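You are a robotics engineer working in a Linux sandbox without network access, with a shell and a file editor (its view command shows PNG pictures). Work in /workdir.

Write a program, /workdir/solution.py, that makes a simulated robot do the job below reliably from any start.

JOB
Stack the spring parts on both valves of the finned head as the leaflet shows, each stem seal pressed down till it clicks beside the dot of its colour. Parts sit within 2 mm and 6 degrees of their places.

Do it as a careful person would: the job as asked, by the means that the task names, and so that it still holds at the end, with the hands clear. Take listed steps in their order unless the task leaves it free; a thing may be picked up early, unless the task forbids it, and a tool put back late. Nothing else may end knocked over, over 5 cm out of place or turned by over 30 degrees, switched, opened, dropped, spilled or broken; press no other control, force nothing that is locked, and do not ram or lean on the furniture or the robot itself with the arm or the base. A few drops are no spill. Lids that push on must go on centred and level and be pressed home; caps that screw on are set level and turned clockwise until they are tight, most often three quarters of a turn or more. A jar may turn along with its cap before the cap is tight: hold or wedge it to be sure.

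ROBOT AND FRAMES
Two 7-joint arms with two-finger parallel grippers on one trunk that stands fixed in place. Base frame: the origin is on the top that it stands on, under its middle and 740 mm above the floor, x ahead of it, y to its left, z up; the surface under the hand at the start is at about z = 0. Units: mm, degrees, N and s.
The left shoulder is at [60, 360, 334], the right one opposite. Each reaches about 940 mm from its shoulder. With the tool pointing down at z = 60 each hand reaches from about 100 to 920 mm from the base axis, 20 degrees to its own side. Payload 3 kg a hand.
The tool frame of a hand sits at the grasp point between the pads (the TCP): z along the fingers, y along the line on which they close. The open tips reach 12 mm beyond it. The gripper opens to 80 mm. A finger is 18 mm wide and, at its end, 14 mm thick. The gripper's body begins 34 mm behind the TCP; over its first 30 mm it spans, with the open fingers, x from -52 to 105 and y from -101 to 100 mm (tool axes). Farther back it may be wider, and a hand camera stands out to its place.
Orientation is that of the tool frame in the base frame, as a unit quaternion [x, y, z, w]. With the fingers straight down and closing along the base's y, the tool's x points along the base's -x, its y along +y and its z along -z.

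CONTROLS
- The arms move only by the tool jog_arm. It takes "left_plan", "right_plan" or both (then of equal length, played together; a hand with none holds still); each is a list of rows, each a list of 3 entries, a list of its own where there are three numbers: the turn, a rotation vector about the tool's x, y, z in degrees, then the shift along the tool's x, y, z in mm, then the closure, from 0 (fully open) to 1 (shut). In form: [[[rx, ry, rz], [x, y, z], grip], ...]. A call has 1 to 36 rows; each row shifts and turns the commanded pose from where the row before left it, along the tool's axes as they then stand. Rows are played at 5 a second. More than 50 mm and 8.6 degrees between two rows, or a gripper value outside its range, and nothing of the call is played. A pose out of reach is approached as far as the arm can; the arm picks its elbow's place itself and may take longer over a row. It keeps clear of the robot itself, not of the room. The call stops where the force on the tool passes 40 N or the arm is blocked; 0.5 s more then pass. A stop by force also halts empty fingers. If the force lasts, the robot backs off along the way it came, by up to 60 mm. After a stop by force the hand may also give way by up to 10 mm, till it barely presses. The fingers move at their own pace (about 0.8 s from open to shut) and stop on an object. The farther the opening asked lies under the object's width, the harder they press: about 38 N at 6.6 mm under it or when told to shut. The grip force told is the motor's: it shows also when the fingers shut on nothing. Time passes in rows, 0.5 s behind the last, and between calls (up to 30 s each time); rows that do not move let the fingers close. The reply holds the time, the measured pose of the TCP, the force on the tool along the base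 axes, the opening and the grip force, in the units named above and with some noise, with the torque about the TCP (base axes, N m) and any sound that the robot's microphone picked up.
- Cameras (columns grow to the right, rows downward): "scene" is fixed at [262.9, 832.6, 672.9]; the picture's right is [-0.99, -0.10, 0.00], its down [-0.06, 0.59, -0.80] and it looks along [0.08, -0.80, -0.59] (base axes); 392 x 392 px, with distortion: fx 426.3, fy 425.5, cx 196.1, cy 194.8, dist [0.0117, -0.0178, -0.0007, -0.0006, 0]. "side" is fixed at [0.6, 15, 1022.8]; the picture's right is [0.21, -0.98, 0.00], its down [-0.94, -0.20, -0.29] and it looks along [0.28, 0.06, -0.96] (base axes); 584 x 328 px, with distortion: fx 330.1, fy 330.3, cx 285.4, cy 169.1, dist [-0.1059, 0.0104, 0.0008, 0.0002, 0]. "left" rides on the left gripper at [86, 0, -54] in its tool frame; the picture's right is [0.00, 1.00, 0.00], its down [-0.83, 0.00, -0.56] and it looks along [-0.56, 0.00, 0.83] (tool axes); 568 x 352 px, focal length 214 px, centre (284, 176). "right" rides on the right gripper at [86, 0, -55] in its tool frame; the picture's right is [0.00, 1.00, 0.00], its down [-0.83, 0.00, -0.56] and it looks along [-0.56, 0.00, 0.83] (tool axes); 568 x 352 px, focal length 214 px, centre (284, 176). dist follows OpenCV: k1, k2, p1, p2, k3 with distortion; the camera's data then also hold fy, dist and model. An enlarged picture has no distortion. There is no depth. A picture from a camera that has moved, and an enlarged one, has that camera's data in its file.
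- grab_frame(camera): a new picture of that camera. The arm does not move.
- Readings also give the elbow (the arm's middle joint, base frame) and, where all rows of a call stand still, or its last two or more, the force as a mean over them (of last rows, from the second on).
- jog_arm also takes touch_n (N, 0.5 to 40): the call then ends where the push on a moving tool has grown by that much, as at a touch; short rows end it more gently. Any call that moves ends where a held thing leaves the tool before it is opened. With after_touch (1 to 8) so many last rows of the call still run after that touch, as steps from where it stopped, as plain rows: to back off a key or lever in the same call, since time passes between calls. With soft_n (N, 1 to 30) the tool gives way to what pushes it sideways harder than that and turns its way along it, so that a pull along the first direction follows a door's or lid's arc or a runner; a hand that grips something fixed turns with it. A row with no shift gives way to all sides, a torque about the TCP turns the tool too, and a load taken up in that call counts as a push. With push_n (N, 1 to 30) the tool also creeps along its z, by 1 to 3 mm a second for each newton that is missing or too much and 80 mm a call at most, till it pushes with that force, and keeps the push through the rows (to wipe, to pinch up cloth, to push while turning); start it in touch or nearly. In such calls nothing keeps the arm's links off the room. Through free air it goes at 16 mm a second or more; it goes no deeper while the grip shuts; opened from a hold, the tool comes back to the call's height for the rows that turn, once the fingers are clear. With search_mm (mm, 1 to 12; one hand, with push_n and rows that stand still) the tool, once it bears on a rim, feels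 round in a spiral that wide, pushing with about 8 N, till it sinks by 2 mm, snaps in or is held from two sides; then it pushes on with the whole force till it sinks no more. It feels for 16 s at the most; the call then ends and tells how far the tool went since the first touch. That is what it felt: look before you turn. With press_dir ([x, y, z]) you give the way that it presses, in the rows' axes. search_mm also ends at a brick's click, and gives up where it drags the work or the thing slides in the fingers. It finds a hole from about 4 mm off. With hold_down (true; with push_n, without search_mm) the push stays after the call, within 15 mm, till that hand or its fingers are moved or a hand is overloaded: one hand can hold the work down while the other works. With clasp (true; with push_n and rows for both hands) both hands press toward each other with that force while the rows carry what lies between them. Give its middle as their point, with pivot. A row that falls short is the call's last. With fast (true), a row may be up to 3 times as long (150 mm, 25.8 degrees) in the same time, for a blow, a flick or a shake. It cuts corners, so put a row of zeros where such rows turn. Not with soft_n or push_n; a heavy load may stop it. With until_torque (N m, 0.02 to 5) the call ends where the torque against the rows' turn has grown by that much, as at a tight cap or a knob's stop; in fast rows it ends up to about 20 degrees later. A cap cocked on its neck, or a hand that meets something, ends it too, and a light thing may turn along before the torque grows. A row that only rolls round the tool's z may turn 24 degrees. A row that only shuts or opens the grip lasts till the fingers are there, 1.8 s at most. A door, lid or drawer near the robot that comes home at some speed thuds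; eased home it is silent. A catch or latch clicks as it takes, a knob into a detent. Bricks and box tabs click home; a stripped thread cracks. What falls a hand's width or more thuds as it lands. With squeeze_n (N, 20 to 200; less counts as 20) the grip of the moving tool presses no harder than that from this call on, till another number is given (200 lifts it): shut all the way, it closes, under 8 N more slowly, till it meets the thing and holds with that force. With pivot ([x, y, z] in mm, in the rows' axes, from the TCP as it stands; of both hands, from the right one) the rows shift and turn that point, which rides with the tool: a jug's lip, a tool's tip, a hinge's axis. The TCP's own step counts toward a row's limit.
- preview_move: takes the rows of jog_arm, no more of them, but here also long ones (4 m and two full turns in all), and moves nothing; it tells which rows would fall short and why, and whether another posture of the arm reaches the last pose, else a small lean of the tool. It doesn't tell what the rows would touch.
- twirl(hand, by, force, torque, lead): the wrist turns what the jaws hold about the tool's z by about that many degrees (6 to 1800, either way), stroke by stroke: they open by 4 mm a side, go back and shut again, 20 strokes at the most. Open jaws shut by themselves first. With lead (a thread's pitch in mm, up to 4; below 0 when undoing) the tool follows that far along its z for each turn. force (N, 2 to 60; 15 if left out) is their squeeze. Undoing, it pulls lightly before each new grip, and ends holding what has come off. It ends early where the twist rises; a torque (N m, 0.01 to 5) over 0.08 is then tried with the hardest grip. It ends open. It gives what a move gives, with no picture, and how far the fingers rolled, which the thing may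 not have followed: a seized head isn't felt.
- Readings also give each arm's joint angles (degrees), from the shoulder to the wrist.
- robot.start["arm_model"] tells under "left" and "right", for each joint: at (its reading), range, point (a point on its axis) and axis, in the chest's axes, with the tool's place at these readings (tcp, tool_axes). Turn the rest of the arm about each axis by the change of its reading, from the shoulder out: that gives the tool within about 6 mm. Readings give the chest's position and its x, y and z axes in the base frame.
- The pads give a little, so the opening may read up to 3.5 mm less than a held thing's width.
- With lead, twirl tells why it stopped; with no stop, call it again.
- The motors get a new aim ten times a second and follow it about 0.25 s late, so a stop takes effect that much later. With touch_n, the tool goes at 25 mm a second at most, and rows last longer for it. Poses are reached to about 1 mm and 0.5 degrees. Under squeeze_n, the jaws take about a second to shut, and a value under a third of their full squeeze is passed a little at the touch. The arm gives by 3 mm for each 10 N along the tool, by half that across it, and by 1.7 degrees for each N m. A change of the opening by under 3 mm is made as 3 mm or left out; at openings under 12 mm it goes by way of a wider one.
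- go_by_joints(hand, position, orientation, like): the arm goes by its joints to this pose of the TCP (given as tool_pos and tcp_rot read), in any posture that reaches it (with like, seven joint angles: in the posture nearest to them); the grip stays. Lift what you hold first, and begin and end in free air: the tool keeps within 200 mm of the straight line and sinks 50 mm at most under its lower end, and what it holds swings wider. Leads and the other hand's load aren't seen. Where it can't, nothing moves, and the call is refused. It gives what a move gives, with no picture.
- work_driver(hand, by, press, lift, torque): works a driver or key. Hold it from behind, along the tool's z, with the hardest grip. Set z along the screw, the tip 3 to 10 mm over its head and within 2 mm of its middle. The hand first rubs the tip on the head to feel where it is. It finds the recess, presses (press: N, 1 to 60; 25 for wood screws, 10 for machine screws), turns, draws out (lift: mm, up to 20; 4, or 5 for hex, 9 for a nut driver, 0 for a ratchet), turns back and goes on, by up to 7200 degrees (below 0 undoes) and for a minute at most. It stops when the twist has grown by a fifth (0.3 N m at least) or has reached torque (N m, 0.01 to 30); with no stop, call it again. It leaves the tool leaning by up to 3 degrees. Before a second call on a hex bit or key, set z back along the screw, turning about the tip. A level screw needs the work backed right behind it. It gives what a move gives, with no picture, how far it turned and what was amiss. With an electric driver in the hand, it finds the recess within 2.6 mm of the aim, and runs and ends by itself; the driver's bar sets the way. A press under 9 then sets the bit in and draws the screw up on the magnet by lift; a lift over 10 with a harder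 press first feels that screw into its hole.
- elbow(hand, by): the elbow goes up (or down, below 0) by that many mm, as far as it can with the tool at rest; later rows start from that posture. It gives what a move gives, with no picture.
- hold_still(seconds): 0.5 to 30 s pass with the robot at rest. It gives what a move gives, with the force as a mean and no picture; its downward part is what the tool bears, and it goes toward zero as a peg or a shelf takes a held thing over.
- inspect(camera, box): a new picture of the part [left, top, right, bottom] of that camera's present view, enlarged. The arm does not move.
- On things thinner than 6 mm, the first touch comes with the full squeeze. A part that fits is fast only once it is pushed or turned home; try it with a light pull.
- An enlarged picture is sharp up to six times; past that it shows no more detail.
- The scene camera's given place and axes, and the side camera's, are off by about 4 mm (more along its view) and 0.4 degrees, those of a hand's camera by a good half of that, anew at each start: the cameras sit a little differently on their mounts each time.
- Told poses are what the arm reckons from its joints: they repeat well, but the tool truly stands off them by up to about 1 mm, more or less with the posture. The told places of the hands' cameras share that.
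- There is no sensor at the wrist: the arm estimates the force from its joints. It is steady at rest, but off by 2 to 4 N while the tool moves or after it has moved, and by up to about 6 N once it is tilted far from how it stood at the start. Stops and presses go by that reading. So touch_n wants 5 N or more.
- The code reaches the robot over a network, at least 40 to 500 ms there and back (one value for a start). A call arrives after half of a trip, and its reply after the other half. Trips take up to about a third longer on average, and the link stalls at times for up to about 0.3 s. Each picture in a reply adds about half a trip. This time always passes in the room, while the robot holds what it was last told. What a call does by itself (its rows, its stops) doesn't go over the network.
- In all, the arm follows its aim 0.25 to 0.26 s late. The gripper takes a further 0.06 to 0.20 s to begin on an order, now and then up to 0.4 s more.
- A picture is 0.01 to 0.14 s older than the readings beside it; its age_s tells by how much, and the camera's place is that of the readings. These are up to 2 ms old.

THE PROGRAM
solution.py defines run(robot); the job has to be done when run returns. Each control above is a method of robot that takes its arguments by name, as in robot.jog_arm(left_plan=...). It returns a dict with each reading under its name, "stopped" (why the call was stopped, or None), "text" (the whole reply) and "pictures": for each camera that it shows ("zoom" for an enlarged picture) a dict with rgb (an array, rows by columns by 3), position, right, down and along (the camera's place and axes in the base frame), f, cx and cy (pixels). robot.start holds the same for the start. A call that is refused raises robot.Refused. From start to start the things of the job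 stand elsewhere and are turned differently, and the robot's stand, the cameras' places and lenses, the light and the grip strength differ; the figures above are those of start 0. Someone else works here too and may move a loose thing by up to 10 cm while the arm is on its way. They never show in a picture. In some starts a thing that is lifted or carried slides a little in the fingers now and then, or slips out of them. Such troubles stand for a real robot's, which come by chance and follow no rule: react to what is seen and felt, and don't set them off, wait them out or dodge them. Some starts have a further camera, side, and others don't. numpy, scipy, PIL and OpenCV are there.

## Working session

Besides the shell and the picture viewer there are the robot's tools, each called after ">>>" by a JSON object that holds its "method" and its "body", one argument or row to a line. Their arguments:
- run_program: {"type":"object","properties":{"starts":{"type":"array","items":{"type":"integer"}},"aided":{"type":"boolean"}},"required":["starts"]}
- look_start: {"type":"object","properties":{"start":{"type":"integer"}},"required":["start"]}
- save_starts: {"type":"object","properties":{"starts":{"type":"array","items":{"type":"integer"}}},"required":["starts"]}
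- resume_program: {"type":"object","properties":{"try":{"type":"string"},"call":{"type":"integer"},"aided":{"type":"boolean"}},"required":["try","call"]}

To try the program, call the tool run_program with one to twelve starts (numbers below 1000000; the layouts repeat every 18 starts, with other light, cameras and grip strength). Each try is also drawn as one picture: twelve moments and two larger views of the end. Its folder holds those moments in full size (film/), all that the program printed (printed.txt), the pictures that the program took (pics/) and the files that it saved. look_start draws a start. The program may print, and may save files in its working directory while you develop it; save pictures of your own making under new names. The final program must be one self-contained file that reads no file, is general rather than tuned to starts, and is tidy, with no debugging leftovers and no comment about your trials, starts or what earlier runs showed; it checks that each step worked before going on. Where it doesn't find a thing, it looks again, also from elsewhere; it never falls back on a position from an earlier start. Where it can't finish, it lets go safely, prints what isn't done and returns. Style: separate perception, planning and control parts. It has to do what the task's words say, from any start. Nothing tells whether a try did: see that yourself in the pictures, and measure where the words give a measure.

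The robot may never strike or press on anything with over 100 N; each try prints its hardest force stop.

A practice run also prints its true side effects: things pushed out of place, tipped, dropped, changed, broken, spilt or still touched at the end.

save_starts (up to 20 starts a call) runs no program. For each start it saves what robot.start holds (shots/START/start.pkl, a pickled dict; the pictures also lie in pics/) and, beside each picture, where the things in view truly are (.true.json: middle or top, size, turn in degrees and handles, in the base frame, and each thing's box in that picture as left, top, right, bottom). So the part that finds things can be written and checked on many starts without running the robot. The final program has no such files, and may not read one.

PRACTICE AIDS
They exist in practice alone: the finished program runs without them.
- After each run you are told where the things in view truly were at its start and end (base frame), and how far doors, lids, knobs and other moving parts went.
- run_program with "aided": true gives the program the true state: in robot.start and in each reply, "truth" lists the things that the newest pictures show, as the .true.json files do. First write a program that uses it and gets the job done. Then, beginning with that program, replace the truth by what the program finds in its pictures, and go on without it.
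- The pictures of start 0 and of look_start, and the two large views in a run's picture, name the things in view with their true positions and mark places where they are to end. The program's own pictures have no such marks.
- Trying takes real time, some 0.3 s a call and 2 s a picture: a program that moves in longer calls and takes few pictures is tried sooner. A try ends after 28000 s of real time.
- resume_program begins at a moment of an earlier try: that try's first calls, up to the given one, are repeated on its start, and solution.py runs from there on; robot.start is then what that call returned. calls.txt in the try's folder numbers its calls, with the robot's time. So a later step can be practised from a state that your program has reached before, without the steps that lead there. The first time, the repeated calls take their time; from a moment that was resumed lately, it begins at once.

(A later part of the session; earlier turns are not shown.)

```bash
cd /workdir && cat src/f_job.py
```

```text
class Lookout:
    """Aims the cameras and keeps the scene up to date."""

    def __init__(self, scene):
        self.scene = scene
        self.overviews = {}                     # for each arm, a view of the table with no part astray, and its parts

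    def sight_head(self, arm, guess, reach):
        """A view of the head's deck, and the head's pose if it is within reach of the guess."""
        screens = [(part.kind.shape, guess @ part.pose) for part in self.scene.stacked]
        if arm.held:
            screens.append((arm.held.kind.shape, arm.pose @ arm.held.pose))
        view = arm.zoom(guess.p, 58 + reach / 2, screens)
        if arm.correction:
            return view, view and fit_head(view, at_height(guess, DECK_Z), reach, 0.3)
        return view, view and fit_head(view, guess, reach, 3.0)

    def track_head(self, arm, reach=8):
        view, head = self.sight_head(arm, self.scene.head, reach)
        if not head:
            raise Mishap("the head isn't where it was")
        self.scene.head = head
        return view, head

    def sight(self, arm, kind, guesses, reach, doubt, screens, least=0.45, either_way_up=False):
        """The pose of a part of this kind near the guesses, or None."""
        places = np.array([guess.p for guess in guesses])
        view = arm.zoom(places.mean(0), kind.shape.extent + reach + norm(np.ptp(places, axis=0)) / 2, screens)
        if not view:
            return None
        fit = locate(kind.shape, guesses, view, reach, doubt)
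        return recognised(kind, right_side_up(kind.shape, fit.pose, [view]) if either_way_up else fit, [view], least)

    def sight_again(self, arm, part):
        """The pose of a loose part, if it is still about where it was."""
        pose = self.sight(arm, part.kind, spun(part.kind.shape, part.pose), 8, leeway((20, 20, 0.3), 1),
                          self.scene.screens(but=part), 0.35)
        return pose and Pose(pose.p, part.pose.R)

    def sight_offered(self, arm, giver):
        """The pose of the part that the other hand holds out, or None."""
        part = giver.held.carried(giver.pose)
        return self.sight(arm, part.kind, spun(part.kind.shape, part.pose), 6, leeway(1.5, 3),
                          [(Boxes(finger_boxes(giver.width)), giver.pose)], 0.3)

    def sight_on_valve(self, arm, kind, colour):
        """The pose of a part of this kind on the valve, in its place or somewhat higher, or None."""
        guesses = [pose for rise in (0, 6, 12)
                   for pose in spun(kind.shape, Pose(self.scene.on_valve(colour, kind.place + rise)))]
        return self.sight(arm, kind, guesses, 4, leeway((0.2, 0.2, 4), 3), self.scene.screens(), either_way_up=True)

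    def track_held(self, arm):
        """Note where the held part is now. Tells whether it sits otherwise than was thought."""
        kind, before = arm.held.kind, arm.pose @ arm.held.pose
        guesses = [guess for tilt in (0, -8, 8, -16, 16)
                   for guess in spun(kind.shape, before.turned(arm.pose.R[:, 1] * tilt))]
        view = arm.zoom(before.p, kind.shape.extent + 6, self.scene.screens())
        fit = locate(kind.shape, guesses, view, 8, leeway((0.6, 0.5, 4), (1, 5, 1), arm.pose.R))
        fit = right_side_up(kind.shape, fit.pose, [view])
        moved = norm(fit.pose.p - before.p) > 1.5 or angle_between(fit.pose.axis, before.axis) > 2.5
        if fit.score < max(0.4, agreement(kind.shape, before, view) + 0.05 * moved):
            return False
        arm.held = Part(kind, arm.pose.inv() @ Pose(fit.pose.p, fit.pose.R if moved else before.R))
        return moved

    def aim(self, arm, pose):
        """Take the hand to a pose to look from. Tells whether there was room and a way."""
        obstacles = self.scene.obstacles()
        return clearance(arm.shape, [pose], obstacles) > 15 and arm.travel(pose, obstacles)

    def find_head(self, arm, view):
        heads = (self.sight_head(arm, guess, 12)[1] for guess in head_guesses(view, self.scene.leaflet)[:4])
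        return next(filter(None, heads), None)

    def spots(self, view, cue, kind):
        return likely_spots(view, cue, kind, self.scene.head, self.scene.leaflet, self.scene.parts())

    def stray_spots(self, arm, view, kind):
        """Where a part of this kind may be that has left its peg, the likeliest first."""
        spots, likeness = [self.scene.handled[kind]], view.likeness(kind)
        earlier, parts = self.overviews.get(arm, (None, []))
        if earlier and norm(earlier.camera.p - view.camera.p) < 10:
            spots += self.spots(view, view.change(earlier, parts + self.scene.parts()), kind)[:2]
        spots += self.spots(view, likeness, kind)[:3]
        spots += [self.scene.on_valve(colour, kind.place + 6) for colour in VALVES]
        spots += self.spots(view, 2 * likeness * view.detail(), kind)[:2]
        return [spot for spot in spots if spot[1] * arm.side > -170]

    def find_stock(self, arm, view, kind, count):
        """Look for parts of this kind that stand on their pegs, till the scene has count of them."""
        scene = self.scene
        for spot in self.spots(view, view.likeness(kind), kind)[:7]:
            free = all(norm((part.pose.p - spot)[:2]) > part.kind.shape.radius for part in scene.loose)
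            if free and spot[2] < DECK_Z and len(scene.of_kind(kind)) < count:
                pose = self.sight(arm, kind, spun(kind.shape, Pose(spot)), 12, leeway((20, 20, 0.3), 1), scene.screens())
                if pose:
                    scene.loose.append(Part(kind, at_height(settled(kind.shape, pose), kind.stock_z)))

    def find_trays(self, arm):
        scene = self.scene
        for tray in TRAYS:
            for guess in [scene.trays.get(tray)] * (tray in scene.trays) + tray_guesses(tray, scene.loose)[:2]:
                view = arm.zoom(guess.p, 115, scene.screens())
                fit = view and locate(tray, [guess], view, 5, leeway((5, 5, 0.01), 0.01))
                if fit and fit.score > 0.5:
                    scene.trays[tray] = fit.pose
                    break

    def examine(self, arm, kind, spot):
        """Look for a part of this kind near the spot, however it lies, from near and from two sides."""
        scene, views, lines = self.scene, [], []
        for pose, line in close_up_poses(scene, spot, arm.side, arm.mount.p):
            if len(views) < 2 and all(angle_between(line, other) > 35 for other in lines) and self.aim(arm, pose):
                views.append(arm.zoom(spot, kind.shape.extent + 22, scene.screens()))
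                views[-1].heed_only(kind)
                lines.append(line)
        for _ in range(3 if len(views) == 2 else 0):
            fit = pin_down(kind.shape, spot, views, scene.room_at)
            twin = scene.twin(Part(kind, fit.pose))
            if not twin:
                if recognised(kind, fit, views, 0.4):
                    scene.loose.append(Part(kind, settled(kind.shape, fit.pose)))
                return
            for view in views:
                view.blot_out(view.edge_field, twin.points)

    def survey(self, arm, wanted):
        """Find the leaflet, the head and the wanted parts: a list of kinds, the next one first."""
        scene, leaflet, head, examined = self.scene, None, None, []

        def missing(kind):
            return len(scene.of_kind(kind)) < wanted.count(kind)

        poses = survey_poses()
        for pose in poses:
            if not self.aim(arm, pose):
                continue
            view = arm.look()
            leaflet = leaflet or find_leaflet(view)
            scene.leaflet = leaflet or scene.leaflet
            head = head or scene.leaflet and self.find_head(arm, view)
            if not head:
                continue
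            scene.head = head
            if not wanted:
                return
            for kind in sorted(set(wanted) - set(scene.handled), key=lambda kind: -kind.shape.extent):
                self.find_stock(arm, view, kind, wanted.count(kind))
            self.find_trays(arm)
            kind = wanted[0]
            if kind in scene.handled and not arm.held:
                for spot in self.stray_spots(arm, view, kind):
                    if missing(kind) and all(norm(spot - other) > 12 for other in examined):
                        examined.append(spot)
                        self.examine(arm, kind, spot)
            if arm.held or not missing(kind):
                if pose is poses[0]:
                    self.overviews[arm] = view, scene.parts()
                return
        if not head or not scene.of_kind(wanted[0]):
            raise Mishap(f"the {wanted[0].name if head else 'head'} can't be found")

    def calibrate(self, arm):
        """Learn where the camera truly sits, by looking at the head from several sides."""
        sightings = []
        for group in calibration_poses(self.scene, arm.side):
            if any(self.aim(arm, pose) for pose in group):
                sightings.append(self.track_head(arm, 12))
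        if len(sightings) < 4:
            raise Mishap("the head can't be seen from enough sides")
        correction, misfit = calibrate(sightings)
        if misfit > 0.45:
            raise Mishap("the head moved while it was looked at")
        arm.correction = correction


class Job:
    """The leaflet's steps, one part at a time, each with the arm that reaches across to it."""

    MOVES, MISHAPS = 60, 11                     # the most that one step may take

    def __init__(self, robot):
        self.robot = robot
        self.arms = [Arm(robot, name) for name in ("left", "right")]
        self.arm = self.arms[0]                 # the working one; the other is parked
        self.scene = Scene()
        self.lookout = Lookout(self.scene)
        self.todo = list(STEPS)
        self.surveyed = self.clicked = False

    @property
    def other(self):
        return self.arms[self.arm is self.arms[0]]

    def do(self):
        for arm in self.arms:
            arm.move(at_height(arm.aim, 420))
        while self.todo:
            self.do_step(*self.todo[0])
            self.todo.pop(0)

    def do_step(self, kind, colour):
        """Make one move after another till a part of this kind is seen in its place on that valve."""
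        self.scene.tried, self.clicked, mishaps = [], False, 0
        for _ in range(self.MOVES):
            try:
                self.advance(kind, colour)
            except (Mishap, self.robot.Refused) as mishap:
                print(f"Looking again: {mishap}")
                self.surveyed, mishaps = False, mishaps + 1
            if self.tick_off(kind, colour):
                return
            if mishaps > self.MISHAPS:
                break
        raise Mishap(f"the {kind.name} can't be brought home")

    def advance(self, kind, colour):
        held = self.arm.held
        self.other.park()
        if not all(arm.correction for arm in self.arms):
            self.calibrate()
        elif not (self.surveyed and (held or self.scene.of_kind(kind))):
            self.survey()
        elif not held:
            self.fetch(kind)
        elif is_stackable(held):
            self.stack(colour)
        elif not (is_passable(held) and self.hand_over()):
            self.set_down()

    def tick_off(self, kind, colour):
        """Tells whether a part of this kind is home on that valve, and notes it as stacked."""
        scene = self.scene
        for part in scene.of_kind(kind):
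            if scene.is_home(part, colour) and (self.clicked or kind not in SEALS.values()):
                scene.loose.remove(part)
                scene.stacked.append(part.carried(scene.head.inv()))
                return True
        return False

    def withdraw(self):
        """Take the working hand up and away from the things."""
        arm = self.arm
        if arm.aim.p[2] < DECK_Z + 100:
            arm.move(arm.aim.shifted(Z * 55))
        if not arm.travel(survey_poses()[0], self.scene.obstacles()):
            arm.move(at_height(arm.aim, 340))
            arm.unwind(survey_poses()[0])

    def change_arms(self):
        self.withdraw()
        self.arm.park()
        self.arm = self.other

    def calibrate(self):
        if self.arm.correction:
            self.change_arms()
        self.withdraw()
        self.lookout.survey(self.arm, [])
        self.lookout.calibrate(self.arm)

    def survey(self):
        """Look the table over. If that fails, it is the other hand's turn: it sees things from another side."""
        self.withdraw()
        try:
            self.lookout.survey(self.arm, [kind for kind, _ in self.todo[bool(self.arm.held):]])
        except Mishap:
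            if not self.arm.held:
                self.change_arms()
            raise
        self.surveyed = True

    def approach(self, kind):
        """Bring a hand over a part of this kind. Gives the part and the grasp."""
        scene = self.scene
        for part in scene.of_kind(kind):
            for arm in sorted(self.arms, key=lambda arm: -arm.side * part.pose.p[1] - 100 * (arm is self.arm)):
                if arm is not self.arm and grasps(scene, part, arm.side):
                    self.change_arms()
                    self.survey()
                for grasp in grasps(scene, part, arm.side) if arm is self.arm else []:
                    if arm.travel(grasp.lead_in[0], scene.obstacles(), grasp.lead_in[1:], grasp.opening):
                        return part, grasp
        scene.loose = []
        raise Mishap(f"no hand can get at the {kind.name}")

    def fetch(self, kind):
        part, grasp = self.approach(kind)
        arm, scene = self.arm, self.scene
        pose = self.lookout.sight_again(arm, part)
        scene.handled[kind] = part.pose.p
        scene.loose = [other for other in scene.loose if pose and other is not part]
        if not pose:
            raise Mishap(f"the {kind.name} isn't where it was")
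        stops = [stop.shifted(pose.p - part.pose.p) for stop in grasp.lead_in[1:]]
        scene.tried.append(stops[-1])
        arm.feel_way(*stops)
        arm.grip(grasp.held.carried(stops[-1]), not is_askew(grasp.held))
        arm.go(arm.aim.shifted(Z * 55))

    def set_down(self):
        """Leave the held part on the table, where it can be taken in a better way."""
        arm, scene = self.arm, self.scene
        for tool in resting_places(scene, arm.held, arm.side):
            if arm.travel(tool.shifted(Z * 25), scene.obstacles(), [tool]):
                arm.move(tool.shifted(-Z), touch_n=7)
                scene.handled[arm.held.kind] = arm.pose @ arm.held.pose.p
                arm.let_go()
                self.surveyed = False
                return
        raise Mishap(f"there is no room to set the {arm.held.kind.name} down")

    def meet(self, giver, taker):
        """Hold the part out before the other hand. Tells whether both got there."""
        obstacles, opening = self.scene.obstacles(), 2 * giver.held.kind.shape.radius + 12
        for give, take in meetings(giver.held, giver.side):
            if giver.travel(give, obstacles) and taker.travel(take.shifted(-50 * take.axis), obstacles, [take], opening):
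                return True
        return False

    def hand_over(self):
        """Let the other hand take the held part the right way up. Tells whether it could."""
        giver, taker, kind = self.arm, self.other, self.arm.held.kind
        try:
            pose = self.meet(giver, taker) and self.lookout.sight_offered(taker, giver)
            if pose:
                take = Pose(pose.p - kind.take * taker.aim.axis, taker.aim.R)
                taker.feel_way(take.shifted(-25 * take.axis), take)
                taker.grip(Part(kind, pose))
                giver.let_go()
                self.arm = taker
            return bool(pose)
        finally:
            idle = self.other
            idle.move(idle.aim.shifted(-70 * idle.aim.axis))
            idle.park()
            self.arm.unwind(survey_poses()[0])

    def carry(self, colour):
        """Bring the held part over the valve. Gives the tool's yaw there."""
        arm, scene, kind = self.arm, self.scene, self.arm.held.kind
        for yaw in place_yaws(scene, arm.held, colour, arm.side):
            over, home = (holding_at(arm.held, scene.on_valve(colour, height), yaw)
                          for height in (hover_height(kind), release_height(arm.held)))
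            if arm.travel(over, scene.obstacles(), [home]):
                return yaw
        raise Mishap(f"there is no way to the valve for the {kind.name}")

    def lower(self, holding):
        """Take the held part down the valve by feel. holding(height) is the tool's pose on the way."""
        arm, kind = self.arm, self.arm.held.kind
        arm.go(holding(hover_height(kind)), holding(kind.entry + 4), touch_n=7)
        arm.settle()
        arm.go(holding(kind.entry + 3))
        if arm.opening:
            arm.move(holding(kind.entry - 4), touch_n=7)
        goal = holding(release_height(arm.held))
        for _ in range(2):
            arm.tighten(kind)
            if arm.move(goal, touch_n=14) or arm.pose.p[2] < goal.p[2] + kind.drop:
                return
        if kind not in SEALS.values():
            arm.push(8, 1, search_mm=2)
            if arm.pose.p[2] > goal.p[2] + kind.drop:
                raise Mishap(f"the {kind.name} doesn't go on")

    def click(self, colour):
        """Press the held seal till it clicks. That takes a firm grip, and one high on the seal."""
        arm, kind = self.arm, self.arm.held.kind
        for force, regrip in ((25, False), (28, False), (30, True), (30, True)):
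            if "snap" in arm.heard:
                break
            if regrip:
                seal = Part(kind, Pose(self.scene.on_valve(colour, kind.place + 3)))
                arm.let_go()
                arm.go(at_height(arm.aim, seal.pose.p[2] + kind.hold), touch_n=8)
                arm.grip(seal)
            arm.tighten(kind)
            arm.push(force, 2.4)
        self.clicked = "snap" in arm.heard
        if not self.clicked:
            raise Mishap(f"the {kind.name} didn't click")

    def stack(self, colour):
        arm, scene, kind = self.arm, self.scene, self.arm.held.kind
        yaw = self.carry(colour)
        self.lookout.track_head(arm)
        if self.lookout.track_held(arm):
            return
        scene.handled[kind] = scene.on_valve(colour, kind.place)
        arm.heard = ""
        self.lower(lambda height: holding_at(arm.held, scene.on_valve(colour, height), yaw))
        if kind in SEALS.values():
            self.click(colour)
        arm.let_go()
        arm.go(at_height(arm.aim, DECK_Z + 100))
        arm.settle()
        self.lookout.track_head(arm)
        pose = self.lookout.sight_on_valve(arm, kind, colour)
        if not pose or not scene.is_home(Part(kind, pose), colour):
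            raise Mishap(f"the {kind.name} isn't seen in its place")
        scene.loose.append(Part(kind, pose))

    def finish(self):
        """Leave nothing in the fingers, and take the hand away."""
        for move in [self.withdraw, self.set_down] * bool(self.arm.held) + [self.withdraw]:
            with suppress(Mishap, self.robot.Refused):
                move()


def run(robot):
    job = Job(robot)
    try:
        job.do()
    except (Mishap, robot.Refused) as trouble:
        print(f"Giving up: {trouble}. Not done:",
              ", ".join(f"{kind.name} by the {colour} dot" for kind, colour in job.todo))
    job.finish()
```

```bash
cd /workdir && cat src/a_geometry.py src/b_models.py
```

```text
"""Stack the spring parts on both valves of the finned head.

The leaflet's order is: seats, stem seals (each pressed till it clicks, beside the dot of its
colour), inner springs, outer springs, retainers.

The file has five parts: geometry, the models of the things, perception (pictures to poses),
planning (poses to clear ways) and control (the arms, and the job itself).
Units are mm, degrees, N and s. Poses are in the base frame unless a name says otherwise.
"""
from contextlib import suppress
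from dataclasses import dataclass
from functools import cached_property
from itertools import combinations, product

import cv2
import numpy as np
from scipy.optimize import least_squares
from scipy.spatial.transform import Rotation


# ======================================================================================
# Geometry
# ======================================================================================

X, Y, Z = np.eye(3)


def vec(*values):
    return np.array(values, float)


def unit(v):
    return v / np.maximum(np.linalg.norm(v, axis=-1, keepdims=True), 1e-9)


def norm(v):
    return float(np.linalg.norm(v))


def turn(rotvec):
    """The rotation matrix of a rotation vector in degrees."""
    return Rotation.from_rotvec(np.radians(rotvec)).as_matrix()


def rotvec(matrix):
    return np.degrees(Rotation.from_matrix(matrix).as_rotvec())


def swing(a, b):
    """The smallest rotation that takes the unit vector a to b."""
    axis = np.cross(a, b)
    return turn(unit(axis) * np.degrees(np.arctan2(norm(axis), a @ b)))


def angle_between(a, b):
    return float(np.degrees(np.arccos(np.clip(a @ b, -1, 1))))


def bearing(v):
    return float(np.degrees(np.arctan2(v[1], v[0])))


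def wrapped(angle):
    return (angle + 180.0) % 360.0 - 180.0


def grid(xs, ys, zs):
    return np.array(list(product(xs, ys, zs)), float)


def spread(low, high, step):
    return np.linspace(low, high, int(np.ceil((high - low) / step)) + 1)


class Pose:
    """A rigid frame. pose @ other chains two frames; pose @ points carries points out of it."""

    def __init__(self, p=(0, 0, 0), R=None):
        self.p = np.array(p, float)
        self.R = np.eye(3) if R is None else np.array(R, float)

    def __matmul__(self, other):
        if isinstance(other, Pose):
            return Pose(self.R @ other.p + self.p, self.R @ other.R)
        return np.asarray(other, float) @ self.R.T + self.p

    def inv(self):
        return Pose(-self.R.T @ self.p, self.R.T)

    def shifted(self, by):
        return Pose(self.p + by, self.R)

    def turned(self, by):
        """Turned about its own origin by a rotation vector in the outer frame."""
        return Pose(self.p, turn(by) @ self.R)

    @property
    def axis(self):
        return self.R[:, 2]

    @property
    def lean(self):
        """The angle between its z and the vertical."""
        return angle_between(self.axis, Z)

    def flipped(self):
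        return Pose(self.p, self.R * (1, -1, -1))


# ======================================================================================
# Models. Each shape tells which points are inside it and which edges it shows to an eye,
# both in its own frame.
# ======================================================================================

def circle(radius, centre, count):
    """Points on a level circle, and the tangents there."""
    a = np.arange(count) * 2 * np.pi / count
    c, s, zero = np.cos(a), np.sin(a), np.zeros(count)
    return centre + radius * np.stack([c, s, zero], 1), np.stack([-s, c, zero], 1)


def joined(curves):
    return tuple(np.concatenate(parts) for parts in zip(*curves))


class Shape:
    """It lies within a cylinder of its radius and height about its frame's origin."""

    @property
    def extent(self):
        return float(np.hypot(self.radius, self.height / 2))

    @cached_property
    def hull(self):
        return np.concatenate([circle(self.radius, z * Z, 16)[0] for z in spread(-self.height / 2, self.height / 2, 8)])

    @property
    def is_flat(self):
        return self.height < self.radius


class Turned(Shape):
    """A solid of revolution, from its section: corners (radius, z), z from its underside."""

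    GRAIN = 0.05
    spins, reversible = (0,), False

    def __init__(self, section):
        section = np.array(section, float)
        self.radius, self.height = section[:, 0].max(), np.ptp(section[:, 1])
        self.section = section - (0, self.height / 2)
        size = np.ceil(vec(self.height, self.radius) / self.GRAIN).astype(int) + 2
        filled = cv2.fillPoly(np.zeros(size, np.uint8), [np.rint(section / self.GRAIN).astype(np.int32)], 1)
        self.filled = cv2.erode(filled, np.ones((3, 3)), borderValue=0).astype(bool)
        self.wall = np.sort(self.section[self.section[:, 0] == self.radius, 1])

    def inside(self, q):
        row = np.rint((q[..., 2] + self.height / 2) / self.GRAIN).astype(int)
        col = np.rint(np.hypot(q[..., 0], q[..., 1]) / self.GRAIN).astype(int)
        rows, cols = self.filled.shape
        return self.filled[np.clip(row, 0, rows - 1), np.clip(col, 0, cols - 1)]

    def edges(self, eye, up):
        curves = [circle(r, z * Z, int(16 + 3.5 * r)) for r, z in self.section]
        distance = np.hypot(eye[0], eye[1])
        if np.ptp(self.wall) > 5 and distance > 2 * self.radius:
            for side in (-1, 1):
                a = np.arctan2(eye[1], eye[0]) + side * np.arccos(self.radius / distance)
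                line = [(self.radius * np.cos(a), self.radius * np.sin(a), z)
                        for z in np.arange(self.wall[0] + 0.5, self.wall[1])]
                curves.append((np.array(line), np.tile(Z, (len(line), 1))))
        return joined(curves)

    def skin(self, eye):
        """Points amid its faces."""
        middles = (self.section + np.roll(self.section, 1, 0)) / 2
        lengths = np.linalg.norm(self.section - np.roll(self.section, 1, 0), axis=1)
        return np.concatenate([circle(r, z * Z, int(r * length / 2) + 1)[0]
                               for (r, z), length in zip(middles, lengths)])


class Coil(Shape):
    """A right-handed spring. The wire's middle line climbs by rise; its end turns climb less."""

    spins, reversible = tuple(range(0, 360, 20)), True

    def __init__(self, radius, height, middle, wire, turns, rise, end_turns, end_rise, shiny=False):
        self.radius, self.height, self.middle, self.wire = radius, height, middle, wire
        self.turns, self.shiny, self.wall = turns, shiny, vec(-height / 2, height / 2)
        self.knots = (vec(0, end_turns, turns - end_turns, turns),
                      vec(0, end_rise, rise - end_rise, rise) - rise / 2)
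        t = np.arange(0.02, turns, 1 / 37)
        self.line = self.at(t)
        self.tangents = unit(self.at(t + 0.01) - self.at(t - 0.01))

    def at(self, t):
        a = 2 * np.pi * t
        return np.stack([self.middle * np.cos(a), self.middle * np.sin(a), np.interp(t, *self.knots)], -1)

    def inside(self, q):
        phase = np.arctan2(q[..., 1], q[..., 0]) / (2 * np.pi) % 1
        t = np.rint(np.interp(q[..., 2], *self.knots[::-1]) - phase) + phase
        t += 1.0 * (t < 0) - 1.0 * (t > self.turns)
        across = np.hypot(q[..., 0], q[..., 1]) - self.middle
        return np.hypot(across, q[..., 2] - np.interp(t, *self.knots)) < 0.93 * self.wire

    def edges(self, eye, up):
        out = unit(np.cross(self.tangents, eye - self.line))
        out, line, tangents = joined([(side * out, self.line, self.tangents) for side in (-1, 1)])
        keep = (out @ up > -0.2) | (not self.shiny)     # a shiny wire's underside mirrors the ground
        return (line + self.wire * out)[keep], tangents[keep]

    def skin(self, eye):
        return self.line + self.wire * unit(eye - self.line)


class Boxes(Shape):
    """Boxes along the frame's axes, each as its ranges in x, y and z."""

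    def __init__(self, ranges):
        ranges = np.sort(np.array(ranges, float), axis=2)
        self.middles, self.halves = ranges.mean(2), np.ptp(ranges, axis=2) / 2
        signs = np.array([(x, y, z) for x in (-1, 1) for y in (-1, 1) for z in (-1, 1)])
        self.corners = (self.middles[:, None] + signs * self.halves[:, None]).reshape(-1, 3)
        self.radius, self.height = np.linalg.norm(self.corners, axis=1).max(), 0.0

    def inside(self, q):
        return np.all(np.abs(q[..., None, :] - self.middles) < self.halves, -1).any(-1)

    def distance(self, q):
        beyond = np.abs(q[..., None, :] - self.middles) - self.halves
        return (np.linalg.norm(np.maximum(beyond, 0), axis=-1) + np.minimum(beyond.max(-1), 0)).min(-1)


TIP, PAD = 12.6, 9.0                            # the fingers' reach beyond the TCP, and half their width
FULL_OPENING = 80.0
HAND_BODY = [((-32, 32), (-102, 102), (-100, -34)),
             ((-53, 0), (-45, 45), (-100, -42)),
             ((0, 107), (-40, 40), (-110, -45)),
             ((0, 116), (-40, 40), (-110, -58)),
             ((-60, 60), (-60, 60), (-280, -100))]


def finger_boxes(opening, travel=0.0):
    """The room that the fingers take up as each shuts by that travel."""
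    half = opening / 2
    return [box for side in (-1, 1) for box in (
        ((-PAD - 0.3, PAD + 0.3), side * vec(half - travel - 0.4, half + 14.5), (-7, TIP)),
        ((-11, 11), side * vec(half - travel + 7, half + 28), (-37, -7)))]


DECK_Z = 58.0                                   # the head's top face over the table
DECK_HALF = vec(58, 39)
STEM_TOP = 49.0                                 # over the deck
VALVES = {"red": vec(29, 0, 0), "green": vec(-29, 0, 0)}
DOTS = {colour: valve + (0, -26, 0.15) for colour, valve in VALVES.items()}
LEAFLET_WIDTH, LEAFLET_TOP = 420.0, vec(135, 0, 265)    # its top, from the middle of its front foot


class Head(Shape):
    """The finned head: origin amid the deck, x from the green valve to the red one."""

    radius, height = 34.0, 100.0
    holes = [vec(x, y, -0.35) for x in (-48, 48) for y in (-27, 27)]

    def inside(self, q):
        r, z = np.hypot(np.abs(q[..., 0]) - VALVES["red"][0], q[..., 1]), q[..., 2]
        return (z > 0) & (z < STEM_TOP + 1) & (r < np.where(z < 15, 7, 4.5))

    def edges(self, eye, up):
        return joined([circle(5.3, dot, 48) for dot in DOTS.values()]
                      + [circle(2.97, hole, 20) for hole in self.holes])


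HEAD = Head()
HEAD_BODY = Boxes([((-x, x), (-y, y), (-DECK_Z, top)) for x, y, top in ((75, 45, -15), (60, 60, -15), (55, 36, -4))])


@dataclass(frozen=True, eq=False)
class Kind:
    """A kind of part. Heights are those of its middle."""
    name: str
    shape: object
    tint: object        # how well a colour (red over green, green over blue, lightness) suits it
    least_tint: float
    stock_z: float      # its height in its tray
    hold: float         # how far over its middle the TCP grips it
    bite: float         # the least length of its wall that the pads need
    share: float        # how far up from its middle the fingers may reach when they pass it on
    take: float         # how far over its middle the other hand's TCP then grips it
    entry: float        # its height over the deck when it comes to the first close fit
    release: float      # its height over the deck when the fingers let it go
    drop: float         # how far short of that they may let it go
    place: float        # its height over the deck when it is in place
    slack: float = 1.8  # how far from that height it may seem to be
    clarity: float = 1  # how well its edges show
    soft: bool = False  # it squashes in a firm grip, unless there is a peg in it


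def seal_kind(colour, tint):
    section = [(6.1, 0), (7.47, 0), (7.47, 8.5), (7, 9.9), (6.2, 11.2), (5.75, 12), (3.55, 12), (3.55, 7), (6.1, 7)]
    return Kind(f"{colour} stem seal", Turned(section), tint, 0.25, stock_z=11, hold=8, bite=3.5, share=-1.2,
                take=11.6, entry=48, release=13, drop=8, place=13, soft=True)


SEAT = Kind("spring seat",
            Turned([(6.2, 0), (15.45, 0), (15.45, 2.5), (11.08, 2.5), (11.08, 4), (10.08, 5), (6.2, 5)]),
            lambda u, v, light: np.minimum(v - u, 0.3) + np.minimum(light + 0.1, 0), -0.3,
            stock_z=15.5, hold=8, bite=0.7, share=4, take=8, entry=16.5, release=2.5, drop=2.5, place=2.5,
            clarity=1.2)
SEALS = {"red": seal_kind("red", lambda u, v, light: u - np.abs(v)),
         "green": seal_kind("green", lambda u, v, light: -u + np.minimum(v, 0))}
INNER = Kind("inner spring", Coil(11, 35, 9.67, 1.0, 7.0, 32.15, 0.9, 1.47, shiny=True),
             lambda u, v, light: 0.5 - np.abs(u) - np.abs(v), 0.15,
             stock_z=22.5, hold=10, bite=8, share=-4, take=13, entry=36.5, release=22.5, drop=4, place=22.5,
             slack=4.5, clarity=0.8)
OUTER = Kind("outer spring", Coil(15, 40, 13.09, 1.73, 5.6, 37.3, 1.08, 3.4),
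             lambda u, v, light: np.minimum(-v, 0.1 - u), 0.2,
             stock_z=25, hold=12, bite=8, share=-4, take=13, entry=60, release=22.5, drop=4, place=22.5)
RETAINER = Kind("spring retainer",
                Turned([(3.8, 1), (4.7, 0), (6.7, 0), (8, 1.3), (8, 4), (10, 4), (11.1, 4.8), (11.1, 6),
                        (14.43, 6), (14.43, 8.5), (14.05, 9), (5.13, 9)]),
                lambda u, v, light: -0.5 * light - np.abs(u + 0.1) - np.abs(v + 0.05), -0.33,
                stock_z=15.5, hold=10, bite=1.2, share=7, take=10, entry=53.5, release=45.5, drop=2.5, place=41)


class Tray(Shape):
    """A tray: origin under its middle, x along it. Rows of two pegs hold the parts."""

    HALF, RIM, FLOOR = vec(90, 65), 10.0, 5.0
    radius, height = 0.0, 0.0

    def __init__(self, *rows):
        """Each row is its x, its kinds, and the radius and the top of each step of its pegs."""
        self.slots = [(vec(x, y, 0), kinds) for x, kinds, _ in rows for y in (-28, 28)]
        self.steps = [(vec(x, y, top), radius) for x, _, steps in rows for y in (-28, 28) for radius, top in steps]

    def inside(self, q):
        return np.zeros(q.shape[:-1], bool)

    def outline(self, inset, corner):
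        """Points and tangents along the rim's top, that far in from its outside, but for the corners."""
        curves = []
        for (along, across), side in product(((0, 1), (1, 0)), (-1, 1)):
            t, tangent = np.arange(corner - self.HALF[along], self.HALF[along] - corner + 1, 2.5), np.eye(3)[along]
            points = t[:, None] * tangent + side * (self.HALF[across] - inset) * np.eye(3)[across] + self.RIM * Z
            curves.append((points, np.tile(tangent, (len(t), 1))))
        return joined(curves)

    def edges(self, eye, up):
        return joined([self.outline(0, 12), self.outline(3, 12)] + [circle(r, top, 20) for top, r in self.steps])

    def points(self):
        """Points on all that stands out of its floor."""
        return np.concatenate([self.outline(0, 3)[0], self.outline(3, 3)[0]]
                              + [circle(r, top, 16)[0] for top, r in self.steps])


TRAYS = [Tray((-55, [SEAT], [(10, 13), (5.7, 18)]), (0, list(SEALS.values()), [(5.3, 10), (3, 17)]),
              (55, [RETAINER], [(7.5, 11), (3, 18)])),
         Tray((-35, [INNER], [(7.6, 15)]), (35, [OUTER], [(10.3, 15)]))]

STEPS = [(kind or SEALS[colour], colour) for kind in (SEAT, None, INNER, OUTER, RETAINER) for colour in VALVES]
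```

```bash
cd /workdir && cat src/c_fit.py
```

```text
# ======================================================================================
# Perception
# ======================================================================================

def sample(image, uv, how=cv2.INTER_LINEAR):
    uv = np.atleast_2d(uv).astype(np.float32)
    grid = uv if uv.ndim == 3 else uv[:, None]
    values = cv2.remap(image, grid[..., 0], grid[..., 1], how, borderMode=cv2.BORDER_REPLICATE)
    return values if uv.ndim == 3 else values[:, 0]


def told_camera(picture):
    axes = np.array([picture["right"], picture["down"], picture["along"]], float).T
    left, _, right = np.linalg.svd(axes)
    return Pose(picture["position"], left @ right)


class View:
    """A hand camera's picture, with the pose of the camera."""

    def __init__(self, picture, correction=Pose(), cast=(0, 0), screens=()):
        self.rgb = np.asarray(picture["rgb"], np.float32)
        self.cast = cast                        # the colour that white things have
        self.f = float(picture["f"])
        self.centre = vec(picture["cx"], picture["cy"]) - 0.5
        self.told = told_camera(picture)
        self.camera = self.told @ correction
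        self.screens = list(screens)            # (shape, pose) of things that hide others

    def project(self, points):
        q = (np.asarray(points, float) - self.camera.p) @ self.camera.R
        return self.centre + self.f * q[..., :2] / np.maximum(q[..., 2:], 1e-3)

    def rays(self, uv):
        xy = (np.asarray(uv, float) - self.centre) / self.f
        return np.concatenate([xy, np.ones_like(xy[..., :1])], -1) @ self.camera.R.T

    def on_level(self, uv, z):
        """Where the rays of these pixels meet the height z."""
        rays = self.rays(uv)
        return self.camera.p + rays * (z - self.camera.p[2]) / np.minimum(rays[..., 2:], -1e-3)

    def depth(self, points):
        return (points - self.camera.p) @ self.camera.axis

    def scale(self, point):
        """Pixels per mm at this point."""
        return self.f / max(self.depth(point), 1.0)

    def pull(self, points, directions):
        """How fast the points' pixels go along these picture directions as the points move."""
        slant = -np.sum(directions * (self.project(points) - self.centre), 1, keepdims=True)
        return np.hstack([self.f * directions, slant]) @ self.camera.R.T / self.depth(points)[:, None]

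    def shows(self, uv, margin=3):
        size = self.rgb.shape[1::-1]
        return np.all((uv > margin) & (uv < np.subtract(size, margin + 1)), axis=-1)

    @cached_property
    def smooth(self):
        return cv2.GaussianBlur(self.rgb, (0, 0), 0.7)

    @cached_property
    def edge_field(self):
        """Per pixel, the edge's normal as a doubled angle; its length nears 1 at clear edges."""
        gx, gy = (cv2.Sobel(self.smooth, cv2.CV_32F, *d, scale=1 / 8) for d in ((1, 0), (0, 1)))
        xx, yy, xy = (gx * gx).sum(2), (gy * gy).sum(2), (gx * gy).sum(2)
        size = np.sqrt(xx + yy) + 1e-3
        return np.dstack([xx - yy, 2 * xy]) / (size * (size + 8))[..., None]

    def blot_out(self, image, points):
        """Blank the image within the outline of these points."""
        outline = cv2.convexHull(self.project(points).astype(np.int32))
        cv2.polylines(cv2.fillConvexPoly(image, outline, 0), [outline], True, 0, 3)

    def heed_only(self, kind):
        """Take no notice of the edges that are far from anything of this kind's colour."""
        suits = cv2.GaussianBlur(self.likeness(kind), (0, 0), 1.5) > kind.least_tint - 0.12
        self.edge_field[cv2.dilate(suits.astype(np.uint8), np.ones((17, 17))) == 0] = 0

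    def likeness(self, kind):
        """Per pixel, how well its colour suits this kind."""
        return kind.tint(*self.colours.transpose(2, 0, 1))

    def detail(self):
        """Per pixel, how much there is of edges around it."""
        return cv2.GaussianBlur(np.linalg.norm(self.edge_field, axis=2), (0, 0), 1.0)

    def change(self, earlier, known):
        """Per pixel, how it differs from an earlier view from about here, but for the known parts and the fingers."""
        pixels = np.dstack(np.meshgrid(*(np.arange(size) for size in self.rgb.shape[1::-1])))
        gaps = self.colours - sample(earlier.colours, earlier.project(self.on_level(pixels, 20)))
        change = np.linalg.norm(cv2.GaussianBlur(gaps - np.median(gaps, (0, 1)), (0, 0), 0.8), axis=2)
        fingers = [pose @ corners for shape, pose in self.screens + earlier.screens for corners in np.split(shape.corners, 2)]
        for points in fingers + [part.points for part in known]:
            self.blot_out(change, points)
        return change

    @cached_property
    def colours(self):
        """Per pixel, the logarithms of red over green, of green over blue and of the lightness."""
        r, g, b = np.log(self.rgb + 12).transpose(2, 0, 1)
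        return np.dstack([r - g - self.cast[0], g - b - self.cast[1], g - np.log(140)]).astype(np.float32)


def colour_cast(view, tool, opening):
    """The colour of the white links behind the fingers."""
    patches = [(9, side * (opening / 2 + 18) + y, z - 18) for side, y, z in product((-1, 1), range(-2, 3), range(-2, 3))]
    return np.median(sample(view.colours, view.project(tool @ patches)), 0)[:2]


def hidden(points, eye, screens):
    """Which points lie behind one of the screens, a list of (shape, pose), for this eye."""
    covered = np.zeros(len(points), bool)
    for shape, pose in screens:
        into = pose.inv()
        start = into @ points
        ray = unit(into @ eye - start)
        nearest = -np.sum(start * ray, 1)
        half = np.sqrt(np.maximum(shape.extent ** 2 - np.sum(start ** 2, 1) + nearest ** 2, 0))
        near, far = np.maximum(nearest - half, 0.3), nearest + half
        ask = np.flatnonzero((half > 0) & (far > near) & ~covered)
        steps = near[ask, None] + (far - near)[ask, None] * np.linspace(0, 1, 40) ** 1.3
        covered[ask] = shape.inside(start[ask, None] + steps[..., None] * ray[ask, None]).any(1)
    return covered


def visible_edges(shape, pose, view):
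    """The model's edge points that the view should show, their pixels and their normals there."""
    points, tangents = shape.edges(pose.inv() @ view.camera.p, pose.R[2])
    points, tangents = pose @ points, tangents @ pose.R.T
    uv = view.project(points)
    keep = view.shows(uv) & ~hidden(points, view.camera.p, [(shape, pose)] + view.screens)
    along = unit(view.project(points + 0.1 * tangents) - uv)
    return points[keep], uv[keep], along[keep, ::-1] * (1, -1)


def snap(view, uv, normals, reach):
    """The signed distance to the best edge within reach along each normal, and its weight."""
    step, span = 0.25, 3
    s = np.arange(-reach - (span + 1) * step, reach + (span + 1.5) * step, step)
    profile = sample(view.smooth, uv[:, None] + s[None, :, None] * normals[:, None], cv2.INTER_CUBIC)
    slope = np.linalg.norm(profile[:, 2 * span:] - profile[:, :-2 * span], axis=2) / (2 * span * step)
    before, here, after = slope[:, :-2], slope[:, 1:-1], slope[:, 2:]
    s = s[span + 1:-span - 1]
    peaks = np.where((here >= before) & (here > after), here, 0)
    k, best = np.arange(len(uv)), (np.sqrt(peaks) / (1 + (s / reach) ** 2)).argmax(1)
    a, b, c = before[k, best], here[k, best], after[k, best]
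    offset = s[best] + step * np.clip(0.5 * (a - c) / np.minimum(a - 2 * b + c, -1e-6), -1, 1)
    return offset, peaks[k, best] ** 2 / (peaks[k, best] ** 2 + 6.0 ** 2)


def leeway(shift, turns, axes=np.eye(3)):
    """The covariance of a pose that may be off by these shifts and turns along the given axes."""
    both = np.kron(np.eye(2), axes)
    return both @ np.diag(np.square(np.concatenate([np.broadcast_to(shift, 3), np.broadcast_to(turns, 3)]))) @ both.T


def refine(shape, pose, views, guess, doubt):
    """Move the model till its edges lie on the pictures' edges.

    Doubt is the guess's leeway; the model may also spin about its own axis.
    """
    stiffness = np.linalg.inv(doubt + leeway(0, (0, 0, 15), guess.R))
    for reach in (3.5, 3, 2.5, 2, 1.5, 1.5):
        rows, gaps, trust = [np.zeros((0, 6))], [[]], [[]]
        for view in views:
            points, uv, normals = visible_edges(shape, pose, view)
            if len(points):
                offset, weight = snap(view, uv, normals, reach)
                pull = view.pull(points, normals)
                rows.append(np.hstack([pull, np.radians(np.cross(points - pose.p, pull))]))
                gaps.append(offset)
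                trust.append(weight)
        rows, gaps, trust = np.concatenate(rows), np.concatenate(gaps), np.concatenate(trust)
        drift = np.concatenate([pose.p - guess.p, rotvec(pose.R @ guess.R.T)])
        step = np.zeros(6)
        for _ in range(5):
            weight = 0.3 * trust / (1 + ((gaps - rows @ step) / (0.5 * reach)) ** 2) ** 2
            step = np.linalg.solve(rows.T * weight @ rows + stiffness, rows.T * weight @ gaps - stiffness @ drift)
        pose = pose.shifted(step[:3]).turned(step[3:])
    return pose


def support(shape, pose, view):
    """For each of the model's visible edge points, from 0 to 1: how clearly the picture has it, too."""
    _, uv, normals = visible_edges(shape, pose, view)
    if len(uv) < 25:
        return np.zeros(25)
    slack = max(1.0, 0.2 * view.scale(pose.p))
    offset, weight = snap(view, uv, normals, 1.5 * slack)
    field = sample(view.edge_field, uv + offset[:, None] * normals)
    aligned = np.sum(unit(field) * doubled(normals), 1)
    return weight * np.clip(aligned, 0, 1) ** 2 * np.exp(-(offset / slack) ** 2 / 2)


def agreement(shape, pose, *views):
    return float(np.mean([support(shape, pose, view).mean() for view in views]))


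def doubled(normals):
    return np.stack([normals[:, 0] ** 2 - normals[:, 1] ** 2, 2 * normals[:, 0] * normals[:, 1]], 1)


@dataclass
class Fit:
    pose: Pose
    score: float


def best_of(fits, count):
    return sorted(fits, key=lambda fit: -fit.score)[:count]


def slide(shape, guesses, view, reach, doubt, sharpness=2.5):
    """For each guess, the best fit within reach mm in the picture, blurred to that many pixels per mm."""
    scale = view.scale(guesses[0].p)
    shrink = min(1.0, sharpness / scale)
    margin = int(reach * scale * shrink) + 1
    field = cv2.resize(view.edge_field, None, fx=shrink, fy=shrink, interpolation=cv2.INTER_AREA)
    field = np.pad(cv2.GaussianBlur(field, (0, 0), 0.7), [(margin, margin + 2)] * 2 + [(0, 0)])
    fits = []
    for guess in guesses:
        _, uv, normals = visible_edges(shape, guess, view)
        if len(uv) < 25:
            fits.append(Fit(guess, 0.0))
            continue
        cells = np.rint((uv + 0.5) * shrink - 0.5).astype(int)
        (left, top), (right, bottom) = cells.min(0), cells.max(0) + 1
        pattern = np.zeros((bottom - top, right - left, 2), np.float32)
        np.add.at(pattern, (cells[:, 1] - top, cells[:, 0] - left), doubled(normals) / len(uv))
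        scores = cv2.matchTemplate(field[top:bottom + 2 * margin, left:right + 2 * margin], pattern, cv2.TM_CCORR)
        _, score, _, best = cv2.minMaxLoc(scores)
        pull, spread = view.pull(np.tile(guess.p, (2, 1)), np.eye(2)), doubt[:3, :3]
        shift = spread @ pull.T @ np.linalg.solve(pull @ spread @ pull.T, (vec(*best) - margin) / shrink)
        fits.append(Fit(guess.shifted(shift), score))
    return fits


def locate(shape, guesses, view, reach, doubt, tries=4):
    """The best fit of the model near any of the guesses."""
    rough = sorted(zip(slide(shape, guesses, view, reach, doubt), guesses), key=lambda pair: -pair[0].score)
    poses = [refine(shape, fit.pose, [view], guess, doubt) for fit, guess in rough[:tries]]
    return best_of([Fit(pose, agreement(shape, pose, view)) for pose in poses], 1)[0]


def triangulate(shape, guesses, views, reach, sharpness):
    """For each guess, the fit where its matches in two views meet."""
    eyes = np.array([view.camera.p for view in views])
    fits = []
    for pair in zip(*[slide(shape, guesses, view, reach, leeway(1, 1), sharpness) for view in views]):
        rays = unit(np.array([fit.pose.p for fit in pair]) - eyes)
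        lengths = np.linalg.lstsq(rays.T * (1, -1), eyes[1] - eyes[0], rcond=None)[0]
        ends = eyes + rays * lengths[:, None]
        score = np.mean([fit.score for fit in pair]) / (1 + (norm(ends[1] - ends[0]) * sharpness / 6) ** 2)
        fits.append(Fit(Pose(ends.mean(0), pair[0].pose.R), score))
    return fits


def attitudes(shape):
    """Orientations all round, close enough together that one of them looks like the thing."""
    return [turn(Z * direction) @ turn(Y * tilt) @ turn(Z * spin)
            for tilt in range(0, 91 if shape.reversible else 181, 15)
            for direction in np.linspace(0, 360, 1 + int(24 * np.sin(np.radians(tilt))), endpoint=False)
            for spin in shape.spins[::6]]


def pin_down(shape, spot, views, room_at):
    """The best fit, in two views, of a part that lies near the spot in any attitude, where there is room for it."""
    def possible(fit):
        return Fit(fit.pose, fit.score * (room_at(fit.pose.p) > 0.5 * min(shape.radius, shape.height / 2)))

    fits = map(possible, triangulate(shape, [Pose(spot, R) for R in attitudes(shape)], views, 18, 1.3))
    for count, angle, reach, sharpness in ((14, 7, 3, 1.8), (6, 4, 2, 2.5), (4, 2, 2, 2.5)):
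        turns = [turn(vec(x, y, 0) * angle) for x, y in product((0, -1, 1), repeat=2)]
        fits = [best_of(triangulate(shape, [Pose(fit.pose.p, fit.pose.R @ R) for R in turns], views, reach, sharpness), 1)[0]
                for fit in best_of(fits, count)]
    starts = [fit for rough in best_of(fits, 3)
              for fit in best_of(triangulate(shape, spun(shape, rough.pose), views, 6, 2.5), 2)]
    pose = max((refine(shape, fit.pose, views, fit.pose, leeway(2, 6)) for fit in starts),
               key=lambda pose: agreement(shape, pose, *views))
    return possible(right_side_up(shape, pose, views))


def right_side_up(shape, pose, views):
    """The fit at the pose, or turned over. A plain face fits either side, so it counts which explains more."""
    if not shape.reversible:
        over = pose.flipped().shifted(pose.axis * shape.wall.sum())
        pose = max(pose, refine(shape, over, views, over, leeway(2, 6)),
                   key=lambda pose: sum(np.sum(support(shape, pose, view) - 0.2) for view in views))
    return Fit(pose, agreement(shape, pose, *views))


def spun(shape, pose):
    """The pose, turned about its own axis in all the ways in which the shape looks different."""
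    return [pose.turned(pose.axis * spin) for spin in shape.spins]


def tint_of(kind, pose, view):
    """How well the colour on the model's visible faces suits the kind."""
    points = pose @ kind.shape.skin(pose.inv() @ view.camera.p)
    uv = view.project(points)
    keep = view.shows(uv) & ~hidden(points, view.camera.p, [(kind.shape, pose)] + view.screens)
    return float(np.percentile(kind.tint(*sample(view.colours, uv[keep]).T), 60)) if keep.any() else -np.inf


def recognised(kind, fit, views, least):
    """The fit's pose, or None if its edges or its colour don't suit a part of this kind."""
    tint = max(tint_of(kind, fit.pose, view) for view in views)
    return fit.pose if fit.score > least * kind.clarity and tint > kind.least_tint else None


def settled(shape, pose):
    """The pose, but right end up if both ends are alike, and level if it is nearly so."""
    if shape.reversible and pose.lean > 90:
        pose = pose.flipped()
    level = Z * np.sign(pose.axis[2])
    return Pose(pose.p, swing(pose.axis, level) @ pose.R) if angle_between(pose.axis, level) < 5 else pose


class Map:
    """A view laid out on a level plane, in cells of CELL mm."""

    CELL = 2.0
    XS, YS = np.arange(60, 600, CELL), np.arange(-520, 520, CELL)

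    def __init__(self, view, z):
        x, y = np.meshgrid(self.XS, self.YS, indexing="ij")
        self.view, self.points = view, np.dstack([x, y, np.full_like(x, z)])
        self.uv = view.project(self.points)
        self.seen = view.shows(self.uv)

    def spots(self, cue, radius, leaflet, count):
        """The places, in front of the leaflet, where the cue, an image, is stronger than all around them."""
        blurred = cv2.GaussianBlur(np.maximum(sample(cue, self.uv), 0), (0, 0), 0.45 * radius / self.CELL)
        reach = int((1.6 * radius + 6) / self.CELL)
        ring = cv2.circle(np.zeros((2 * reach + 1,) * 2, np.uint8), (reach, reach), reach, 1)
        contrast = blurred - cv2.dilate(blurred, ring)
        peaks = (contrast == cv2.dilate(contrast, np.ones_like(ring))) & (contrast > 0.015) & self.seen
        peaks &= ~on_leaflet(self.view, self.points, leaflet)
        order = np.argsort(-contrast[peaks])[:count]
        return self.points[peaks][order], contrast[peaks][order]


def on_leaflet(view, points, leaflet):
    """Which points are in line with the leaflet's drawings, which look like the parts."""
    eye, rays = leaflet.inv() @ view.camera.p, (points - view.camera.p) @ leaflet.R
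    normal = np.cross(LEAFLET_TOP, Y)
    hits = eye - rays * ((eye @ normal) / np.minimum(rays @ normal, -1e-6))[..., None]
    return (hits[..., 2] > 14) & (np.abs(hits[..., 1]) < LEAFLET_WIDTH / 2 + 8) & (rays @ normal < 0)


def on_head(view, points, head):
    """Which points are in line with the head."""
    levels = [head.inv() @ view.on_level(view.project(points), z) for z in (points[:, 2:], DECK_Z - 8)]
    return np.any([np.all(np.abs(q[:, :2]) < (68, 53), 1) for q in levels], 0)


def likely_spots(view, cue, kind, head, leaflet, known):
    """Where the cue hints at a part of this kind, on the table or on the head, other than the known parts."""
    spots, _ = Map(view, kind.stock_z).spots(cue, kind.shape.radius, leaflet, 16)
    spots = spots[~hidden(spots, view.camera.p, view.screens)]
    raised = view.on_level(view.project(spots), DECK_Z + kind.shape.height / 2)
    spots = np.where(on_head(view, spots, head)[:, None], raised, spots)
    return [spot for spot in spots if all(
        norm(np.cross(part.pose.p - spot, unit(spot - view.camera.p))) > 0.9 * part.kind.shape.extent for part in known)]


def leaflet_scores(view, table, frame, feet, margin):
    """For each place of the leaflet's foot: is the table's colour before it and beside it, and none on it?"""
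    def share(ups, alongs):
        points = np.array([max(up, 0) * unit(LEAFLET_TOP) + min(up, 0) * X + along * Y for up in ups for along in alongs])
        uv = view.project(feet[:, None] + points @ frame.T)
        seen = view.shows(uv)
        cols, rows = np.rint(uv * seen[..., None]).astype(int).transpose(2, 0, 1)
        return np.where(seen, table[rows, cols], 0.5).mean(1)

    half = LEAFLET_WIDTH / 2
    across = np.linspace(margin - half, half - margin, 21)
    ends = share([margin, 20], [-half - margin, half + margin])
    return share([-margin], across) + ends - 2 * share([margin, 40, 80], across) - share([20, 40], across[::20])


def find_leaflet(view):
    """The pose of the leaflet's front foot, or None."""
    plan = Map(view, 0.0)
    warmth = view.colours[..., 0] + view.colours[..., 1]
    table = np.clip(4 * warmth / np.median(sample(warmth, plan.uv)[plan.seen]) - 2, 0, 1)
    feet, angles = plan.points[::4, ::8].reshape(-1, 3), np.arange(-45, 46, 3)
    for margin in (12, 6, 3):
        scores = np.array([leaflet_scores(view, table, turn(Z * angle), feet, margin) for angle in angles])
        row, col = np.unravel_index(scores.argmax(), scores.shape)
        steps = np.linspace(-1, 1, 9) * margin
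        best = Fit(Pose(feet[col], turn(Z * angles[row])), scores[row, col])
        feet, angles = best.pose.p + grid(steps, steps, [0]), angles[row] + steps / 4
    return best.pose if best.score > 1.5 else None


def head_guesses(view, leaflet):
    """Poses of the head from pairs of a red and a green spot that lie as far apart as its dots."""
    plan = Map(view, DECK_Z)
    spots = [zip(*plan.spots(view.likeness(SEALS[colour]), 5.3, leaflet, 12)) for colour in ("red", "green")]
    pairs = []
    for (red, a), (green, b) in product(*spots):
        misfit = abs(norm(red - green) - norm(DOTS["red"] - DOTS["green"]))
        if misfit < 6:
            frame = turn(Z * bearing(red - green))
            middle = (red + green) / 2 - frame @ (DOTS["red"] + DOTS["green"]) / 2
            pairs.append((min(a, b) / (1 + (misfit / 4) ** 2), Pose(middle, frame)))
    return [pose for _, pose in sorted(pairs, key=lambda pair: -pair[0])]


def fit_head(view, guess, reach, height_doubt):
    guesses = [guess.turned(Z * angle) for angle in np.arange(-0.6 * reach, 0.6 * reach + 0.1, 1.5)]
    fit = locate(HEAD, guesses, view, reach, leeway((20, 20, height_doubt), 0.01), tries=2)
    return fit.pose if fit.score > 0.45 else None


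def tray_guesses(tray, parts):
    """Poses of the tray that have parts on pegs of their kinds; first those that have the most."""
    seats = [(part.pose.p * (1, 1, 0), slot) for part in parts for slot, kinds in tray.slots
             if part.kind in kinds and part.pose.lean < 5]
    guesses = []
    for (a, slot_a), (b, slot_b) in combinations(seats, 2):
        if norm(a - b) > 40 and abs(norm(a - b) - norm(slot_a - slot_b)) < 3:
            frame = turn(Z * (bearing(b - a) - bearing(slot_b - slot_a)))
            guesses.append(Pose((a + b - frame @ (slot_a + slot_b)) / 2, frame))
    return sorted(guesses, key=lambda pose: sum(min(norm(pose @ slot - place), 5) for place, slot in seats))


def calibrate(sightings):
    """Where a hand's camera truly sits, from sightings (view, head) of the head standing still.

    Gives the correction to the told camera pose, and how far in mm the sightings still disagree.
    """
    dots = np.array(list(DOTS.values()))
    seen = [(view, view.project(head @ dots), view.scale(head.p)) for view, head in sightings]

    def misfits(x):
        correction, head = Pose(x[:3], turn(x[3:6])), Pose((x[6], x[7], DECK_Z), turn(Z * x[8]))
        gaps = []
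        for view, uv, scale in seen:
            q = (view.told @ correction).inv() @ (head @ dots)
            gaps.append((view.centre + view.f * q[:, :2] / q[:, 2:] - uv).ravel() / scale)
        return np.concatenate(gaps)

    head = sightings[-1][1]
    start = vec(0, 0, 0, 0, 0, 0, head.p[0], head.p[1], bearing(head.R[:, 0]))
    x = least_squares(lambda x: np.concatenate([misfits(x) / 0.12, x[:3] / 2.5, x[3:6] / 0.25]), start).x
    return Pose(x[:3], turn(x[3:6])), float(np.sqrt(np.mean(misfits(x) ** 2)))
```

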